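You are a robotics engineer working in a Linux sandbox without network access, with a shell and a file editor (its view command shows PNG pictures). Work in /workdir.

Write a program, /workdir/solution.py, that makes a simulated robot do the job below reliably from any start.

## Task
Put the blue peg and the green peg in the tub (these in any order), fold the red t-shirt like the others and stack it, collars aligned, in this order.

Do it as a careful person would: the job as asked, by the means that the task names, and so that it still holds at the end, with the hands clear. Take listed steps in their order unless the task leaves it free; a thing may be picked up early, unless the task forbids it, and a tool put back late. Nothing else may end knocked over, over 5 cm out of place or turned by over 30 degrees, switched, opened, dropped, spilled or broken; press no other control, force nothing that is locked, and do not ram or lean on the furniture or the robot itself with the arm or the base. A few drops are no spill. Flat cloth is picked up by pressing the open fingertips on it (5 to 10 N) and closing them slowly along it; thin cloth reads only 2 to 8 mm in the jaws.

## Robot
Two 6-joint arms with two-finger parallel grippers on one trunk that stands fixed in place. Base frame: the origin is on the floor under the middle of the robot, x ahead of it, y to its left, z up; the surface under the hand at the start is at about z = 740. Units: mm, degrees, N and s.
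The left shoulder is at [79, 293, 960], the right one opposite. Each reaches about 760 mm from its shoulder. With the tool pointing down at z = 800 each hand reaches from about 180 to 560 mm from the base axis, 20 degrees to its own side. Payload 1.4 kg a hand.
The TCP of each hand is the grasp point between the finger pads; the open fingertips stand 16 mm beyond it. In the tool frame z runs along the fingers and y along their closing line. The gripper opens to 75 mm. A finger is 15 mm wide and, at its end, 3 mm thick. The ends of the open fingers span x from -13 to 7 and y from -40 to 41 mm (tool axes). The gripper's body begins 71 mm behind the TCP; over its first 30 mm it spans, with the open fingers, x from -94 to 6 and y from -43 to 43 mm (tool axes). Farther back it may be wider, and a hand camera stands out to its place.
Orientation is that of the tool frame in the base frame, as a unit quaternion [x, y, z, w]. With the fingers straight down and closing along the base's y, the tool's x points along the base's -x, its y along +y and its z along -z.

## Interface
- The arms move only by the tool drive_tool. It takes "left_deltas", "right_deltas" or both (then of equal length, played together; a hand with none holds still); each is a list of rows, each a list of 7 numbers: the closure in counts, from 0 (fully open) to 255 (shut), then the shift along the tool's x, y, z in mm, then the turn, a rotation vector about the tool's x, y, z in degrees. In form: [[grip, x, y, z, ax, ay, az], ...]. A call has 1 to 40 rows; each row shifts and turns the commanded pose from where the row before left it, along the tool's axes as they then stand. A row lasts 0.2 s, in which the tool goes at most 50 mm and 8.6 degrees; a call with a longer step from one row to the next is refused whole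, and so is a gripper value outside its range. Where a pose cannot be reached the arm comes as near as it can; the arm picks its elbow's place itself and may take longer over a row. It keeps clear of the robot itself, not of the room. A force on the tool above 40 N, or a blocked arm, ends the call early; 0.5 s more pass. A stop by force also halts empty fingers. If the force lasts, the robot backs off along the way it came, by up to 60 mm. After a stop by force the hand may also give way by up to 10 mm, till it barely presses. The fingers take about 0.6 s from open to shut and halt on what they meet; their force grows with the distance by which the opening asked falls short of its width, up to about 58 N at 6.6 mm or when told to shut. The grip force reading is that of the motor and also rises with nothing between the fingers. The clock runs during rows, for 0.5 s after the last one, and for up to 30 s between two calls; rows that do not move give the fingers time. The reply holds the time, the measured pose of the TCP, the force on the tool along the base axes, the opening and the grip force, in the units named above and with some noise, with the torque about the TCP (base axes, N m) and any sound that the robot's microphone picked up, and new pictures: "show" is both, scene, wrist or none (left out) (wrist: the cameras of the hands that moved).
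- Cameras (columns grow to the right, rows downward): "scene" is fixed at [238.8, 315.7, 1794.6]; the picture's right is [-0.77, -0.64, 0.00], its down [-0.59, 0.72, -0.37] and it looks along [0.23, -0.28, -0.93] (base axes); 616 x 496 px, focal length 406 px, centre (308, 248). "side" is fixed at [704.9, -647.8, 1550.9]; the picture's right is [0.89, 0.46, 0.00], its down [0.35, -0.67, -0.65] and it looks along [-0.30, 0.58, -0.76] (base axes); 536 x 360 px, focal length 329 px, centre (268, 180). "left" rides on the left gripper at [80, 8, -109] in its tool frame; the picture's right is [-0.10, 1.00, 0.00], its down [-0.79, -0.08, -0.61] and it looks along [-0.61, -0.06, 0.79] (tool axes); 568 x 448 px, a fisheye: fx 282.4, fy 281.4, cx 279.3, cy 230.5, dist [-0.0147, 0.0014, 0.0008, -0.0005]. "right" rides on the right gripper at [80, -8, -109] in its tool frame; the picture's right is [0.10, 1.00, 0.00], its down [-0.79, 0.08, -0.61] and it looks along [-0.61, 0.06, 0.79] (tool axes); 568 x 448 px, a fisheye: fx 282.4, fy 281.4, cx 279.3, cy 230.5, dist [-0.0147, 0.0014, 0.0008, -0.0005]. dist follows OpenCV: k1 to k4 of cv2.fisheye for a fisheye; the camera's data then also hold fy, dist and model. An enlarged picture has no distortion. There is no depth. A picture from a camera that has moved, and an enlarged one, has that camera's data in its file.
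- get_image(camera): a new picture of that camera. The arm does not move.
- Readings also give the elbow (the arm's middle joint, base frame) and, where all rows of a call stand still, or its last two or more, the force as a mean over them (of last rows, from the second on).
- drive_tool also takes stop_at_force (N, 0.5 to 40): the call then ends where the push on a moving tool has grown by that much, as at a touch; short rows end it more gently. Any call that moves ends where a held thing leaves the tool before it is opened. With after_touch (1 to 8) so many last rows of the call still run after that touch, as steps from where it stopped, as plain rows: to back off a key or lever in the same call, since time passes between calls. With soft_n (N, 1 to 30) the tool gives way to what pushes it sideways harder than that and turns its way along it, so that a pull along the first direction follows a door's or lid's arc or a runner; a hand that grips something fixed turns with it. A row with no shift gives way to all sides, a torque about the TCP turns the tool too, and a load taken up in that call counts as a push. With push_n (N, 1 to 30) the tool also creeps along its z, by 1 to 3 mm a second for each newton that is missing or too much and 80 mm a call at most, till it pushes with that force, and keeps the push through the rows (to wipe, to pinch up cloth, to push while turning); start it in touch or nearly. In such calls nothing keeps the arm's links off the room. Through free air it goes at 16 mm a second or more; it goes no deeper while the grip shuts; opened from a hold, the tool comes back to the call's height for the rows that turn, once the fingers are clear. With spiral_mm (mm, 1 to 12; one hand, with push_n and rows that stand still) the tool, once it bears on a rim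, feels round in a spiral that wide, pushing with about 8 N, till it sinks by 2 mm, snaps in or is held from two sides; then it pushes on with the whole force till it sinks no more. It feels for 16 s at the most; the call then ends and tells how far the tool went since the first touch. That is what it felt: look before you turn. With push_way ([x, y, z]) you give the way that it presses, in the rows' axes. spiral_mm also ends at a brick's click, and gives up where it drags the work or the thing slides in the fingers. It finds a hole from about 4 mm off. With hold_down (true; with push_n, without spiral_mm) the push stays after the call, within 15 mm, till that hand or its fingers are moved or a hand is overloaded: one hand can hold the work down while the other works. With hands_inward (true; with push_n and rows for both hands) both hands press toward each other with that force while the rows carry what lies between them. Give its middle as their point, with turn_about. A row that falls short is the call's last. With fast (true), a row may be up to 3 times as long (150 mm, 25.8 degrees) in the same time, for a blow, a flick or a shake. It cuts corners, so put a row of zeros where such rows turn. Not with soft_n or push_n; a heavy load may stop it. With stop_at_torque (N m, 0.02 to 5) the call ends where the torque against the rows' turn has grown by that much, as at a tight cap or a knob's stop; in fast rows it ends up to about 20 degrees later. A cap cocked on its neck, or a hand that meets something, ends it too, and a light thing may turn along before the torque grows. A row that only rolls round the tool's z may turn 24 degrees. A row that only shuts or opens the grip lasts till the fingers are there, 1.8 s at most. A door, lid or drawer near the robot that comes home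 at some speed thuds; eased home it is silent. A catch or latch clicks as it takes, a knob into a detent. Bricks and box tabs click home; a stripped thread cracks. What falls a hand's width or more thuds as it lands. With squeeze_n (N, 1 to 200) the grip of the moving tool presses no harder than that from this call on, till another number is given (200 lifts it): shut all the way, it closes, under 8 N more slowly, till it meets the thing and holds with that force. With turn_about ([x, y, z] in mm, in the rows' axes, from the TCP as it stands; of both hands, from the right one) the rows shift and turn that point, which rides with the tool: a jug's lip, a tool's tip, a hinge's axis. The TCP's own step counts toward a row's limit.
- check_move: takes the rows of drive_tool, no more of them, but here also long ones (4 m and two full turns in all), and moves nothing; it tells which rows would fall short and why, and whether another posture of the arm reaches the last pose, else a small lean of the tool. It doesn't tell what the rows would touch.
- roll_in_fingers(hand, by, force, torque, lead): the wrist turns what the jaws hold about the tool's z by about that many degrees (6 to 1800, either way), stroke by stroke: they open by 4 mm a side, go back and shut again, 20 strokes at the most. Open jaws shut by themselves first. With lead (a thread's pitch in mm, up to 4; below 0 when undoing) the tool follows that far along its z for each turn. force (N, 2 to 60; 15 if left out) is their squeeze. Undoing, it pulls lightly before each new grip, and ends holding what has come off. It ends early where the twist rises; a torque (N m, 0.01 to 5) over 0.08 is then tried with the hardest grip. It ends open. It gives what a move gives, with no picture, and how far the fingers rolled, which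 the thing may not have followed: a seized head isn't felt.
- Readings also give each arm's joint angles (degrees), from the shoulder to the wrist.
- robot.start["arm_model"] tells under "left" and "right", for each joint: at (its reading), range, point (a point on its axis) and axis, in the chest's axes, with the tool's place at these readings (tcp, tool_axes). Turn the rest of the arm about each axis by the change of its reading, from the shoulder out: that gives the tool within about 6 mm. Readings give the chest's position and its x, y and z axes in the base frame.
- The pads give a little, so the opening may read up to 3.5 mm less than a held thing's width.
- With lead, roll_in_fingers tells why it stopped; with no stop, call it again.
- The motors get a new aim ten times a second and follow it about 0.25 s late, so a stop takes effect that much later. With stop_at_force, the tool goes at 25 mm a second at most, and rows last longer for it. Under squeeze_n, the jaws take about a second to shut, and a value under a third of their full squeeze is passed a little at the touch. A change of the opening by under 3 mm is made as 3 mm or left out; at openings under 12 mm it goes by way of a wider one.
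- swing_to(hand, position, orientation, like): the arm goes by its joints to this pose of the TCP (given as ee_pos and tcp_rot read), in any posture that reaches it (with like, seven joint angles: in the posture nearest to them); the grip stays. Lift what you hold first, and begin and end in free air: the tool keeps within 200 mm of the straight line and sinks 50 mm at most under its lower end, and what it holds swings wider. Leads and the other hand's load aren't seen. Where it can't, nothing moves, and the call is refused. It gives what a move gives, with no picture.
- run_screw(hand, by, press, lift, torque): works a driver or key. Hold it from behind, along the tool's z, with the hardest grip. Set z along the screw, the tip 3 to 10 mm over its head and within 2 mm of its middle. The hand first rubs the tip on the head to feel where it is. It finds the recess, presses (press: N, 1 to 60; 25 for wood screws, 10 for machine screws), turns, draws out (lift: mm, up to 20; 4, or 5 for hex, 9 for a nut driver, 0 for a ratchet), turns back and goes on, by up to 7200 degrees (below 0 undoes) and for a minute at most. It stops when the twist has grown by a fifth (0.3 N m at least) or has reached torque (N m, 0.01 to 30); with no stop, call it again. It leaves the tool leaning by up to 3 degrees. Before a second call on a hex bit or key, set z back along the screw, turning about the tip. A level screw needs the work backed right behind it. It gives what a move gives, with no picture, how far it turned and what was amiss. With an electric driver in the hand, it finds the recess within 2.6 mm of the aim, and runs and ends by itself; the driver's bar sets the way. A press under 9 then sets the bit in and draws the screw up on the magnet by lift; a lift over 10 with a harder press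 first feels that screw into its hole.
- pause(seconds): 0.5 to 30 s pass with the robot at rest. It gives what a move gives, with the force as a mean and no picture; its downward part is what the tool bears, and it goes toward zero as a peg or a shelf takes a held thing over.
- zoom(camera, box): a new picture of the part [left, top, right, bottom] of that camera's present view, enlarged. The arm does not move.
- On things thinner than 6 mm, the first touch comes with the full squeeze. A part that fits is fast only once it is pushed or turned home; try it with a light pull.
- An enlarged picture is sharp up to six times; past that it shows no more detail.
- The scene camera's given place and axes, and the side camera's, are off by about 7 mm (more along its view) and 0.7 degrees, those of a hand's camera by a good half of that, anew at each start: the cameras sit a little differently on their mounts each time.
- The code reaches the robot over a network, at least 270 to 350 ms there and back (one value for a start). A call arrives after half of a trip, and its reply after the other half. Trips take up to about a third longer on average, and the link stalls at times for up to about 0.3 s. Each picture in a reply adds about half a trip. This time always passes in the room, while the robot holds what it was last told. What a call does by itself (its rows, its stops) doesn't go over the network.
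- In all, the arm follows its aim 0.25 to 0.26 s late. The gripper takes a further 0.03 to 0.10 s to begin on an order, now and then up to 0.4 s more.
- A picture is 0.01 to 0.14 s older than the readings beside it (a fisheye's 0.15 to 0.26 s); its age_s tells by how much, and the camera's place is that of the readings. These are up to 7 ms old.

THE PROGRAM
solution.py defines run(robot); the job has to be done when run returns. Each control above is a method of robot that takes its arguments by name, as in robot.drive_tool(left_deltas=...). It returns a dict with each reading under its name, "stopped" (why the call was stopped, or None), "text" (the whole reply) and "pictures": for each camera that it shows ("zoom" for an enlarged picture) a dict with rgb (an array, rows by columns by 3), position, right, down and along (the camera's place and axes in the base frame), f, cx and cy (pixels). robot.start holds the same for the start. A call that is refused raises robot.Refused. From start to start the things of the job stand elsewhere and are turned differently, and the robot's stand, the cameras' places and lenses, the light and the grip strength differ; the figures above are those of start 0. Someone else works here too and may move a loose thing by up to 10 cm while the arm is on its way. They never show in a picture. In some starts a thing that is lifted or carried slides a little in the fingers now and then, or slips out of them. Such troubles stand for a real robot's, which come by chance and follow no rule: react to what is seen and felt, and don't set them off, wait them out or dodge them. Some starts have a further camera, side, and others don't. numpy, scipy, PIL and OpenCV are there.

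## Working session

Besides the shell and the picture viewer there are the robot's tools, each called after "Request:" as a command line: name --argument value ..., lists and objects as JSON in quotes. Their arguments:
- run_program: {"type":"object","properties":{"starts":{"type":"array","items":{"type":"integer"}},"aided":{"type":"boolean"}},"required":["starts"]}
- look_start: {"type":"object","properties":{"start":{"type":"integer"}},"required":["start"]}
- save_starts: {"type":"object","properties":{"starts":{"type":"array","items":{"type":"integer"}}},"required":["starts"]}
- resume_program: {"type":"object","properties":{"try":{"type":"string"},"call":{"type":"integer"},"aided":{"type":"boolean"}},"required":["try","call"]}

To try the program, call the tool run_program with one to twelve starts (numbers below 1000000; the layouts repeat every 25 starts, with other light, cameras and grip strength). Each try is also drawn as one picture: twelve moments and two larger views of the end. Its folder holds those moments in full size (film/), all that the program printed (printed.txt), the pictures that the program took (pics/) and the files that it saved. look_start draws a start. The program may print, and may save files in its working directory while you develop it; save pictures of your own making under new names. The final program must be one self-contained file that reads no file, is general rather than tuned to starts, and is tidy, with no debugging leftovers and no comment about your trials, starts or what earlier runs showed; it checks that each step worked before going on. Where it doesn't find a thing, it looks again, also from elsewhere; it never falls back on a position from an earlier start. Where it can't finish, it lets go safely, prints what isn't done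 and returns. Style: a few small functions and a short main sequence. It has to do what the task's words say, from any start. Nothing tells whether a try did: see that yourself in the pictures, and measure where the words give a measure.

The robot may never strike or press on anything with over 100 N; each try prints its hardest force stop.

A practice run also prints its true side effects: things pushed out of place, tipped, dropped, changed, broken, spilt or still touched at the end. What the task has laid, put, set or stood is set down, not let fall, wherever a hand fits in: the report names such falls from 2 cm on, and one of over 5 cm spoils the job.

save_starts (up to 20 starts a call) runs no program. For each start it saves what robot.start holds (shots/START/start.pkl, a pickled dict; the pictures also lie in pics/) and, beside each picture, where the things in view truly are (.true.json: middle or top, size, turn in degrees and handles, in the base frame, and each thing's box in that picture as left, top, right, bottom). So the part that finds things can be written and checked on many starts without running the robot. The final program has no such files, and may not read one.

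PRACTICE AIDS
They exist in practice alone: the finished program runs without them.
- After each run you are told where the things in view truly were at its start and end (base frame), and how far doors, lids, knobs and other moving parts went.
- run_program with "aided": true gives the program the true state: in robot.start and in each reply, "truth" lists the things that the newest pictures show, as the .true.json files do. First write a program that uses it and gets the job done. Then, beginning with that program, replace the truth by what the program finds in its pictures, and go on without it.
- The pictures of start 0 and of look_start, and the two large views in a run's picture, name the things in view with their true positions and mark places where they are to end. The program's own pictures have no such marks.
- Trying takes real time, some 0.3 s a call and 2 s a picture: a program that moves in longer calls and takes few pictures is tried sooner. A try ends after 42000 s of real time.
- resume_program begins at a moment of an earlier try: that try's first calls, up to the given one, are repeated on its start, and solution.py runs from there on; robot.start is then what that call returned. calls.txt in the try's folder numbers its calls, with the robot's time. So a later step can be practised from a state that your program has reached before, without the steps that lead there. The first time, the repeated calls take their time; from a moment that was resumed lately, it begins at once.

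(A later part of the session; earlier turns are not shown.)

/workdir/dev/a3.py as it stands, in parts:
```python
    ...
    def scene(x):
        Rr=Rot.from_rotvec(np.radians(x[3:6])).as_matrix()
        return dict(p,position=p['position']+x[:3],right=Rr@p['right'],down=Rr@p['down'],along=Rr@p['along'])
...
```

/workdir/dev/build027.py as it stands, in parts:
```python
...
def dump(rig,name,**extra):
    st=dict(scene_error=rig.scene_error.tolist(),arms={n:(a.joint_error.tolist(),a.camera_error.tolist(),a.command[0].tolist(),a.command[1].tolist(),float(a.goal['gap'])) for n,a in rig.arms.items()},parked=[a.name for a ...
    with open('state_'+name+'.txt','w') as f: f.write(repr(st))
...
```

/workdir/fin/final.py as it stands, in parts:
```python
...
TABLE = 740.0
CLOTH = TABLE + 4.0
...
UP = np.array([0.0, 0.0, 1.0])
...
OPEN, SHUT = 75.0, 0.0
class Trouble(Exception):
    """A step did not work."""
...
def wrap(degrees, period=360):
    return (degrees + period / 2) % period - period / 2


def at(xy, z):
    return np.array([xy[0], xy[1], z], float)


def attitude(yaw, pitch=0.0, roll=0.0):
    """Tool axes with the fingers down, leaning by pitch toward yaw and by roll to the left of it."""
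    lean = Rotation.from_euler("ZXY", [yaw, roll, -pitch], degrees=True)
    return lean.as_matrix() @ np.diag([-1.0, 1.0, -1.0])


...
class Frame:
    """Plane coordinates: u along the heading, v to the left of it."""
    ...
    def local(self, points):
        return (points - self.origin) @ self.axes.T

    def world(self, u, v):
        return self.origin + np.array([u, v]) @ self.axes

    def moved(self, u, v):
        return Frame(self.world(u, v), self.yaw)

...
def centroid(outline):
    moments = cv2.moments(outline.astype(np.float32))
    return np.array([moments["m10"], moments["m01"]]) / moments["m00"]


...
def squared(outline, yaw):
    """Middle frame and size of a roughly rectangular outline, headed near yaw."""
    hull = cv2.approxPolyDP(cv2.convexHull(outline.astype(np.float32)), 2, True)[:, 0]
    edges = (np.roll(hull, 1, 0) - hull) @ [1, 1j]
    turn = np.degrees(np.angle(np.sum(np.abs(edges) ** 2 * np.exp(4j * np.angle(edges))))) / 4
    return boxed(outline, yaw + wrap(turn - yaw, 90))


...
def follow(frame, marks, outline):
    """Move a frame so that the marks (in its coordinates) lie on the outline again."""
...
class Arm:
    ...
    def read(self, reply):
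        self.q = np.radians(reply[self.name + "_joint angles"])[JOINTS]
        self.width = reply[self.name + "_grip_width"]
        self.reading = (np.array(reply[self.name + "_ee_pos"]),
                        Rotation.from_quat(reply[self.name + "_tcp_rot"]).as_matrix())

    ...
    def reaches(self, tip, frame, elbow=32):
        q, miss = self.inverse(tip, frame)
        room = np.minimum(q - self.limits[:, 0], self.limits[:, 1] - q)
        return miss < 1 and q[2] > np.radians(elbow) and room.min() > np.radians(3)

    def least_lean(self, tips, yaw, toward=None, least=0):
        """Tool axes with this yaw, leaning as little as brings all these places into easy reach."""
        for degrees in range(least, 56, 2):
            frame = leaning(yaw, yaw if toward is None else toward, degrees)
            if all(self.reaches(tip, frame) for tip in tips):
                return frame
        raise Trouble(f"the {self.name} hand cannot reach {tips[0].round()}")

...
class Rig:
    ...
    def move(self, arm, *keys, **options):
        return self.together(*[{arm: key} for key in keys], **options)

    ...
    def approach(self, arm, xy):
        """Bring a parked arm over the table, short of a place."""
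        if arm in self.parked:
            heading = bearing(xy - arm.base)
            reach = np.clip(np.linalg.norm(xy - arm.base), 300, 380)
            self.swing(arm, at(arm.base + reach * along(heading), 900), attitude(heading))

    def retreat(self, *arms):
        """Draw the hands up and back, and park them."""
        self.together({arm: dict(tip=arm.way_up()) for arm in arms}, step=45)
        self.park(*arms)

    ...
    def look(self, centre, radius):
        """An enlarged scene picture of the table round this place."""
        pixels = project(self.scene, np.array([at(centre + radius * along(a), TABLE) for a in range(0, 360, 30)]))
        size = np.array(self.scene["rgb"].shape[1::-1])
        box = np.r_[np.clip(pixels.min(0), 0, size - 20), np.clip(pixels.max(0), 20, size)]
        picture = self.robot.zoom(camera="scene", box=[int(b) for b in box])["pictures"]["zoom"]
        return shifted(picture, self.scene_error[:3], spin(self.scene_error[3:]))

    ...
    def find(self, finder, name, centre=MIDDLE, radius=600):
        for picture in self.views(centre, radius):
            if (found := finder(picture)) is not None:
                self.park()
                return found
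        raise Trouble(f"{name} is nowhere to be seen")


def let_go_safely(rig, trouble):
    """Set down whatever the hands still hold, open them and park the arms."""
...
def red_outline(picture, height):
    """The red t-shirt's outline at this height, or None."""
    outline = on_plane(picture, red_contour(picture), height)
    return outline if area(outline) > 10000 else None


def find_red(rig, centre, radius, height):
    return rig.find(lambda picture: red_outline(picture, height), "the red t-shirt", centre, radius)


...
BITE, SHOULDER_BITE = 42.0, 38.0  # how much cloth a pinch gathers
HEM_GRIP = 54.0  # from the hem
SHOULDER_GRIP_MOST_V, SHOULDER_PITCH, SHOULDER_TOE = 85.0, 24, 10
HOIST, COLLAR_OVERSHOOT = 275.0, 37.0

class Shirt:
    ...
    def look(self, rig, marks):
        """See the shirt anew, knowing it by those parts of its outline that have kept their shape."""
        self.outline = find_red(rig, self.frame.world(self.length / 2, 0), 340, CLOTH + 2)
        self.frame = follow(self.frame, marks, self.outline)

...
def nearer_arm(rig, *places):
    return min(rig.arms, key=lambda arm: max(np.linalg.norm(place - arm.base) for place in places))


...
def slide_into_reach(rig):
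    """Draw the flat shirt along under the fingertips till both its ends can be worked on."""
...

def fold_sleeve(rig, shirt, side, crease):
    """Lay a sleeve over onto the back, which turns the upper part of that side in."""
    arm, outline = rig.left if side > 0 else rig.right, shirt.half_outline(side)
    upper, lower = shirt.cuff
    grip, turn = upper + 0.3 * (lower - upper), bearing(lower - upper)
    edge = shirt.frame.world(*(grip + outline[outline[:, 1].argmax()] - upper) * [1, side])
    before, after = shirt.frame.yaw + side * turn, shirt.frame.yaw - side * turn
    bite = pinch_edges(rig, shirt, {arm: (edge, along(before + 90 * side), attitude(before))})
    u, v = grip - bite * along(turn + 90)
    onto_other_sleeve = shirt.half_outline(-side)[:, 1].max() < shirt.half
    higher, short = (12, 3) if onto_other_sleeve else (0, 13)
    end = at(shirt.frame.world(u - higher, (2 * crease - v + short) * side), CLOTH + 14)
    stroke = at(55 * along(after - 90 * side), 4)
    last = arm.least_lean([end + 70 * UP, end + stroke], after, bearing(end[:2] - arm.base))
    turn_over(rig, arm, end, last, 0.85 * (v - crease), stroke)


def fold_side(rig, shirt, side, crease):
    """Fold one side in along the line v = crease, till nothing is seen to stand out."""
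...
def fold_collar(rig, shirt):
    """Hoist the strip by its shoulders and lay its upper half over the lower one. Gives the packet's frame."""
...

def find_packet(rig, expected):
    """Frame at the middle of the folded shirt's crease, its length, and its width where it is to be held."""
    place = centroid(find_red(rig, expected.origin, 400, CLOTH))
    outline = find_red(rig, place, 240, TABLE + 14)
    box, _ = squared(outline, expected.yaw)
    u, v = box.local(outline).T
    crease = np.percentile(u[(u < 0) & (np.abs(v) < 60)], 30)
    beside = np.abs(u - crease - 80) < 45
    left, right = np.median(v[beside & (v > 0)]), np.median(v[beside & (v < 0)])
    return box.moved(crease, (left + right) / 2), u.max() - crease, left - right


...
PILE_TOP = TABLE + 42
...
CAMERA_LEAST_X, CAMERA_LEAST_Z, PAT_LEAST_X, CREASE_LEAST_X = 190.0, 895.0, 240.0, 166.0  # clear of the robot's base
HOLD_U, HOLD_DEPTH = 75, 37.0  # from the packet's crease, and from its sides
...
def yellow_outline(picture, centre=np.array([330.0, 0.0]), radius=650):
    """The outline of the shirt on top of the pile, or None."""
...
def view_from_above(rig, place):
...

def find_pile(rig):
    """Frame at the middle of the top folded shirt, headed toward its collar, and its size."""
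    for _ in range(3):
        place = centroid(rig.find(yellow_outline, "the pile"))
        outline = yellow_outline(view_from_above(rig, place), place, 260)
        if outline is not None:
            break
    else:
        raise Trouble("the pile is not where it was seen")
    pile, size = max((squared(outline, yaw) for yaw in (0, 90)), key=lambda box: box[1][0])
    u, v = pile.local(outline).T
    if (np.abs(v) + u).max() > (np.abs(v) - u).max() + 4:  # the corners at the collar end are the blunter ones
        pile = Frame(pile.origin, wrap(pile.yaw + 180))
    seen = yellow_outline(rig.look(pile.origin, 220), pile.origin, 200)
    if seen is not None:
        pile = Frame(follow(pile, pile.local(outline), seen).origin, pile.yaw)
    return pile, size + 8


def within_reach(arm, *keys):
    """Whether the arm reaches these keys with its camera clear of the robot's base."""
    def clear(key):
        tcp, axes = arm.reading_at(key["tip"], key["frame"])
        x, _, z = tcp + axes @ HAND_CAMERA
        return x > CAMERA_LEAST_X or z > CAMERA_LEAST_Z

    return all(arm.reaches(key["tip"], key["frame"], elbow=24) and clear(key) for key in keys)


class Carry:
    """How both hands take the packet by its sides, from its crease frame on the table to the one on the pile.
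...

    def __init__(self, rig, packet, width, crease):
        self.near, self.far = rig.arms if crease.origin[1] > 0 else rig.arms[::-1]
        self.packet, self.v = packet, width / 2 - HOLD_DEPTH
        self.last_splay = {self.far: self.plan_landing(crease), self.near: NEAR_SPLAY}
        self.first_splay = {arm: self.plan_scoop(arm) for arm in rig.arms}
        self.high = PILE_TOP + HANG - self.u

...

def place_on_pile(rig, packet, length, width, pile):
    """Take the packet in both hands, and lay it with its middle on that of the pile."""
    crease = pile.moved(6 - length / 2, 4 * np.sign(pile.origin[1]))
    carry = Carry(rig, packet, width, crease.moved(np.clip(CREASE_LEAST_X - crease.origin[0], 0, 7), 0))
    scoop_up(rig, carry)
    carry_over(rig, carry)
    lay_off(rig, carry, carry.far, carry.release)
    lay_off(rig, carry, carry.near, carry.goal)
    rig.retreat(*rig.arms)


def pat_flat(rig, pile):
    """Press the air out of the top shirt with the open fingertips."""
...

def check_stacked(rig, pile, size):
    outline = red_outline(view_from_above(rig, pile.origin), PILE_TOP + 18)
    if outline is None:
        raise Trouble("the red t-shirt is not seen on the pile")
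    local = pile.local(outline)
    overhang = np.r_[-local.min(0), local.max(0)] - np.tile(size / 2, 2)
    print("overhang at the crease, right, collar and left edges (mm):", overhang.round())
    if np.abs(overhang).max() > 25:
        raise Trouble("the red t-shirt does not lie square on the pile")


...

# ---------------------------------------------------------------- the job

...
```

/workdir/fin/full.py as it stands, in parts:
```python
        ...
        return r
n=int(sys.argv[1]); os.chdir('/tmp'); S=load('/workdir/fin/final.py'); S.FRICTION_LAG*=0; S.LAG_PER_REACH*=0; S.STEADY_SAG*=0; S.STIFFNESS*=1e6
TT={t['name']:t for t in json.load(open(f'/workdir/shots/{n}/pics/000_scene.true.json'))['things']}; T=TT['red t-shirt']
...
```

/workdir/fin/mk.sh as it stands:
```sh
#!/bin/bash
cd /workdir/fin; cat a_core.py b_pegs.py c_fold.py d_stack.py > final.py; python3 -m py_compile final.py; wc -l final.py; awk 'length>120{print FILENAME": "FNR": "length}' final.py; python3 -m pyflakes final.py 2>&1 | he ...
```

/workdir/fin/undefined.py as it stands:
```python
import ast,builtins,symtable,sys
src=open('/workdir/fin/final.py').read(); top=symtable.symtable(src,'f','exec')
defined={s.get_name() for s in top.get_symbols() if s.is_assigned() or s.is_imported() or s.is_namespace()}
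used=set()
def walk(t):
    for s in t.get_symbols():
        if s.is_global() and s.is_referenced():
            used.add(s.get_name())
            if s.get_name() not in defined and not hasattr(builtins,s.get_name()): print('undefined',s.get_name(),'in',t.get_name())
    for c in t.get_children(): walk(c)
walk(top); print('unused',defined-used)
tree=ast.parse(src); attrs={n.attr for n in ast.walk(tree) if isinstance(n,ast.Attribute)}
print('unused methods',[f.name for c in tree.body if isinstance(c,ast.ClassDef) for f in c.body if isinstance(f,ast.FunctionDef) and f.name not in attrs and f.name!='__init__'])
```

View /workdir/runs/028_start17/film.png

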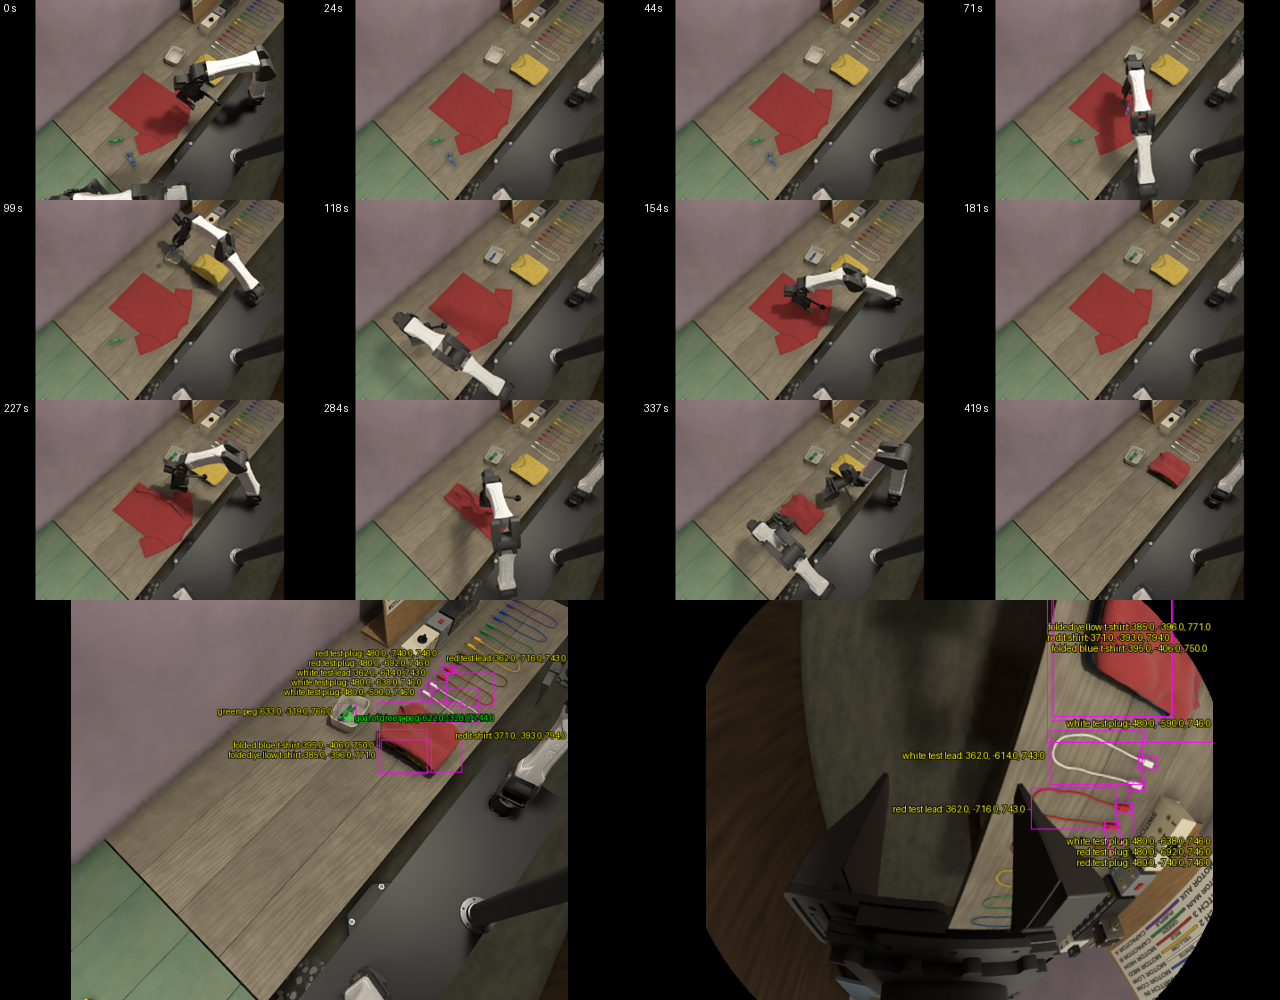

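```bash
cd /workdir/fin; mkdir -p v1; cp a_core.py b_pegs.py c_fold.py d_stack.py final.py v1/
python3 - <<'E'
import re
c=open('c_fold.py').read()
c=c.replace('''HEM_GRIP = 54.0  # from the hem
''','''HEM_GRIP = 54.0  # from the hem
SHOULDER_SPREAD = 6.0  # how far each shoulder's fold rolls outward while the packet is carried
''')
c=c.replace("fold_sleeve(rig, shirt, side, crease)\n            else","fold_sleeve(rig, shirt, side, crease - SHOULDER_SPREAD)\n            else")
a=c.index('def find_packet'); 
c=c[:a]+'''class Packet:
    """The folded shirt on the table: the frame at the middle of its crease, and its measures."""

    def __init__(self, rig, expected):
        place = centroid(find_red(rig, expected.origin, 400, CLOTH))
        outline = find_red(rig, place, 240, TABLE + 14)
        box, _ = squared(outline, expected.yaw)
        u, v = box.local(outline).T
        crease = np.percentile(u[(u < 0) & (np.abs(v) < 60)], 30)
        beside = np.abs(u - crease - 80) < 45
        left, right = np.median(v[beside & (v > 0)]), np.median(v[beside & (v < 0)])
        self.frame, self.length, self.width = box.moved(crease, (left + right) / 2), u.max() - crease, left - right
        self.middle = self.frame.moved(self.length / 2, 0)
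        self.to_collar = min(u[np.abs(v - tip) < 23].max() for tip in (-47, 47)) - crease

    def check_size(self, size):
        if np.abs([self.length, self.width] - size).max() > 55:
            raise Trouble(f"the folded t-shirt measures {self.length:.0f} by {self.width:.0f} mm")


def brush_collar(rig, packet, height):
    """Stroke a collar end that has flopped back forward again."""
    start, end = (at(packet.frame.world(packet.length + u, 0), TABLE + height) for u in (-105, 45))
    arm = nearer_arm(rig, start[:2], end[:2])
    frame = arm.least_lean([start, end, end + 50 * UP], packet.frame.yaw)
    rig.approach(arm, start[:2])
    rig.move(arm, dict(tip=start + 60 * UP, frame=frame, gap=OPEN), dict(tip=start, step=12),
             dict(tip=end, step=10), dict(tip=end + 50 * UP, step=15))
    rig.retreat(arm)


def fold_shirt(rig):
    """Fold the shirt to the size of those on the pile. Gives the frame at the packet's middle."""
    size = Pile(rig).size
    shirt = slide_into_reach(rig)
    first = -1 if shirt.frame.world(shirt.length, 0)[1] > 0 else 1
    for side in (first, -first):
        fold_side(rig, shirt, side, size[1] / 2)
    packet = Packet(rig, fold_collar(rig, shirt))
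    for height, too_short in ((30, 15), (26, 20)):
        if packet.to_collar < size[0] - too_short:
            brush_collar(rig, packet, height)
            packet = Packet(rig, packet.middle)
    packet.check_size(size)
    return packet.middle
'''
open('c_fold.py','w').write(c)

d=open('d_stack.py').read()
a=d.index('def find_pile'); b=d.index('def within_reach')
d=d[:a]+'''class Pile:
    """The top folded shirt: the frame at its middle, headed toward its collar, and its size."""

    def __init__(self, rig):
        for _ in range(3):
            self.viewpoint = centroid(rig.find(yellow_outline, "the pile"))
            outline = yellow_outline(view_from_above(rig, self.viewpoint), self.viewpoint, 260)
            if outline is not None:
                break
        else:
            raise Trouble("the pile is not where it was seen")
        frame, size = max((squared(outline, yaw) for yaw in (0, 90)), key=lambda box: box[1][0])
        u, v = frame.local(outline).T
        if (np.abs(v) + u).max() > (np.abs(v) - u).max() + 4:  # the corners at the collar end are the blunter ones
            frame = Frame(frame.origin, wrap(frame.yaw + 180))
        self.frame = self.frame_in_hand_view = frame
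        self.size = size + 8
        seen = yellow_outline(rig.look(frame.origin, 220), frame.origin, 200)
        if seen is not None:
            self.frame = Frame(follow(frame, frame.local(outline), seen).origin, frame.yaw)

    def red_on_top(self, rig):
        """The red t-shirt's outline in the pile's frame, seen from where the pile was measured."""
        outline = red_outline(view_from_above(rig, self.viewpoint), PILE_TOP + 14)
        if outline is None:
            raise Trouble("the red t-shirt is not seen on the pile")
        return self.frame_in_hand_view.local(outline)


'''+d[b:]
d=d.replace("def __init__(self, rig, packet, width, crease):","def __init__(self, rig, packet, crease):")
d=d.replace("self.packet, self.v = packet, width / 2 - HOLD_DEPTH","self.packet, self.v = packet.frame, packet.width / 2 - HOLD_DEPTH")
d=d.replace('''def place_on_pile(rig, packet, length, width, pile):''','''def place_on_pile(rig, packet, pile):''')
d=d.replace('''    crease = pile.moved(6 - length / 2, 4 * np.sign(pile.origin[1]))
    carry = Carry(rig, packet, width, crease''','''    crease = pile.frame.moved(6 - max(packet.length, pile.size[0] - 4) / 2, 4 * np.sign(pile.frame.origin[1]))
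    carry = Carry(rig, packet, crease''')
a=d.index('def check_stacked'); b=d.index('# ---------------------------------------------------------------- the job')
d=d[:a]+'''def check_stacked(rig, pile):
    outline = pile.red_on_top(rig)
    overhang = np.r_[-outline.min(0), outline.max(0)] - np.tile(pile.size / 2, 2)
    print("overhang at the crease, right, collar and left edges (mm):", overhang.round())
    if max(np.abs(overhang).max(), np.abs(overhang[:2] + overhang[2:]).max()) > 25:
        raise Trouble("the red t-shirt does not lie square on the pile")


def stack_shirt(rig, folded):
    """Move the folded shirt from its place on the table onto the pile."""
    for _ in range(3):
        pile, packet = Pile(rig), Packet(rig, folded)
        packet.check_size(pile.size)
        try:
            place_on_pile(rig, packet, pile)
        except Trouble as trouble:
            let_go_safely(rig, trouble)
        folded = Frame(centroid(find_red(rig, (folded.origin + pile.frame.origin) / 2, 450, CLOTH)), packet.frame.yaw)
        if np.linalg.norm(folded.origin - pile.frame.origin) < 100:
            pat_flat(rig, pile.frame)
            return check_stacked(rig, pile)
    raise Trouble("the red t-shirt is not on the pile")


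'''+d[b:]
open('d_stack.py','w').write(d)
E
./mk.sh; python3 undefined.py; python3 full.py 3; python3 full.py 12
cat > exp_tail.py <<'E'


# ---- experiment
import pickle
def _save(rig, pile, tag, picture=None):
    picture = picture or view_from_above(rig, pile.viewpoint)
    out = pile.frame_in_hand_view.local(red_outline(picture, PILE_TOP + 14))
    pickle.dump(dict(picture=picture, frame=(pile.frame_in_hand_view.origin, pile.frame_in_hand_view.yaw), size=pile.size), open(f'top_{tag}.pkl', 'wb'))
    print(tag, 'size', np.ptp(out, axis=0).round(), 'over', (np.r_[-out.min(0), out.max(0)] - np.tile(pile.size / 2, 2)).round())
    return out

def _dump(rig, pile):
    st = dict(scene_error=rig.scene_error, scene={k: v for k, v in rig.scene.items()}, start={k: v for k, v in rig.robot.start.items() if k != 'pictures'},
              arms=[(a.joint_error, a.camera_error, a.command, a.goal['gap']) for a in rig.arms],
              pile=(pile.frame.origin, pile.frame.yaw, pile.frame_in_hand_view.origin, pile.size, pile.viewpoint))
    pickle.dump(st, open('state.pkl', 'wb'))

def tuck(rig, pile, outline, side):
    arm, half = nearer_arm(rig, pile.frame.origin), pile.size[1] / 2
    for u in (55, -20):
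        edge = (outline[np.abs(outline[:, 0] - u) < 40, 1] * side).max()
        if edge < half + 5:
            continue
        start, end = (at(pile.frame.world(u, (v + 7) * side), PILE_TOP - 4) for v in (edge + 14, half - 3))
        frame = attitude(pile.frame.yaw + 90 * side)
        if min(start[0], end[0]) < PAT_LEAST_X or not all(arm.reaches(p, frame) for p in (start, end, start + 60 * UP)):
            print('no reach', side, u)
            continue
        print('tuck', side, u, round(edge - half))
        rig.approach(arm, pile.frame.origin)
        rig.move(arm, dict(tip=start + 70 * UP, frame=frame, gap=45.0), dict(tip=start, step=15), dict(rows=1))
        rig.move(arm, dict(tip=end, step=5), dict(rows=2), show='wrist')
        rig.move(arm, dict(tip=start, step=10), dict(tip=start + 70 * UP, step=20))

def check_stacked(rig, pile):
    _dump(rig, pile)
    outline = _save(rig, pile, 'a')
    for side in (1, -1):
        tuck(rig, pile, outline, side)
    arm = nearer_arm(rig, pile.frame.origin)
    if arm not in rig.parked:
        rig.retreat(arm)
        _save(rig, pile, 'b')
E
cat final.py exp_tail.py > exp.py; sed 's#/workdir/fin/final.py#/workdir/fin/exp.py#' full.py > full_exp.py; python3 full_exp.py 3
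```

```text
1342 final.py
python3.13: No module named pyflakes
unused {'run'}
unused methods []
fit 0.1260287752695689
done: blue peg into the tub
done: green peg into the tub
brushed
done: fold the red t-shirt
overhang at the crease, right, collar and left edges (mm): [-1. -2. -1. -1.]
done: stack it neatly
122 set() {'blue': array([-4.,  5.]), 'green': array([ -3., -23.])} 15
fit 0.1325000726781952
done: blue peg into the tub
done: green peg into the tub
brushed
done: fold the red t-shirt
overhang at the crease, right, collar and left edges (mm): [-2. -2. -1. -1.]
done: stack it neatly
122 {'right tip []', 'left tip []'} {'blue': array([-4.,  5.]), 'green': array([ -3., -23.])} 24
fit 0.1260287752695689
done: blue peg into the tub
done: green peg into the tub
brushed
done: fold the red t-shirt
a size [229. 189.] over [-1. -2. -1. -1.]
done: stack it neatly
122 set() {'blue': array([-4.,  5.]), 'green': array([ -3., -23.])} 15
```

```bash
cd /workdir/fin; grep -n "warn" ../dev/mock.py | head; cp exp.py ../solution.py
```

```text
14:        s.cmd={k:a.reading for k,a in s.arms.items()}; s.w=dict(left=75.,right=75.); s.t=0; s.shirt=shirt; s.pile=pile; s.stage={1:0,-1:0}; s.poly=None; s.warn=set(); s.cache={}
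36:        if miss>2: s.warn.add(f'{k} miss {who}')
37:        if abs(cam[1])<450 and cam[0]<184 and cam[2]<885: s.warn.add(f'{k} camera {who}')
38:        if abs(tip[1])<450 and tip[2]<850 and tip[0]<170+60*abs(R[0,1])**.5: s.warn.add(f'{k} tip {who}')
79:    return log,m.warn
87:        log,warn=trial(n,sh,eval(os.environ['PI']) if 'PI' in os.environ else PILES[n]); print('==',n,warn or '')
```

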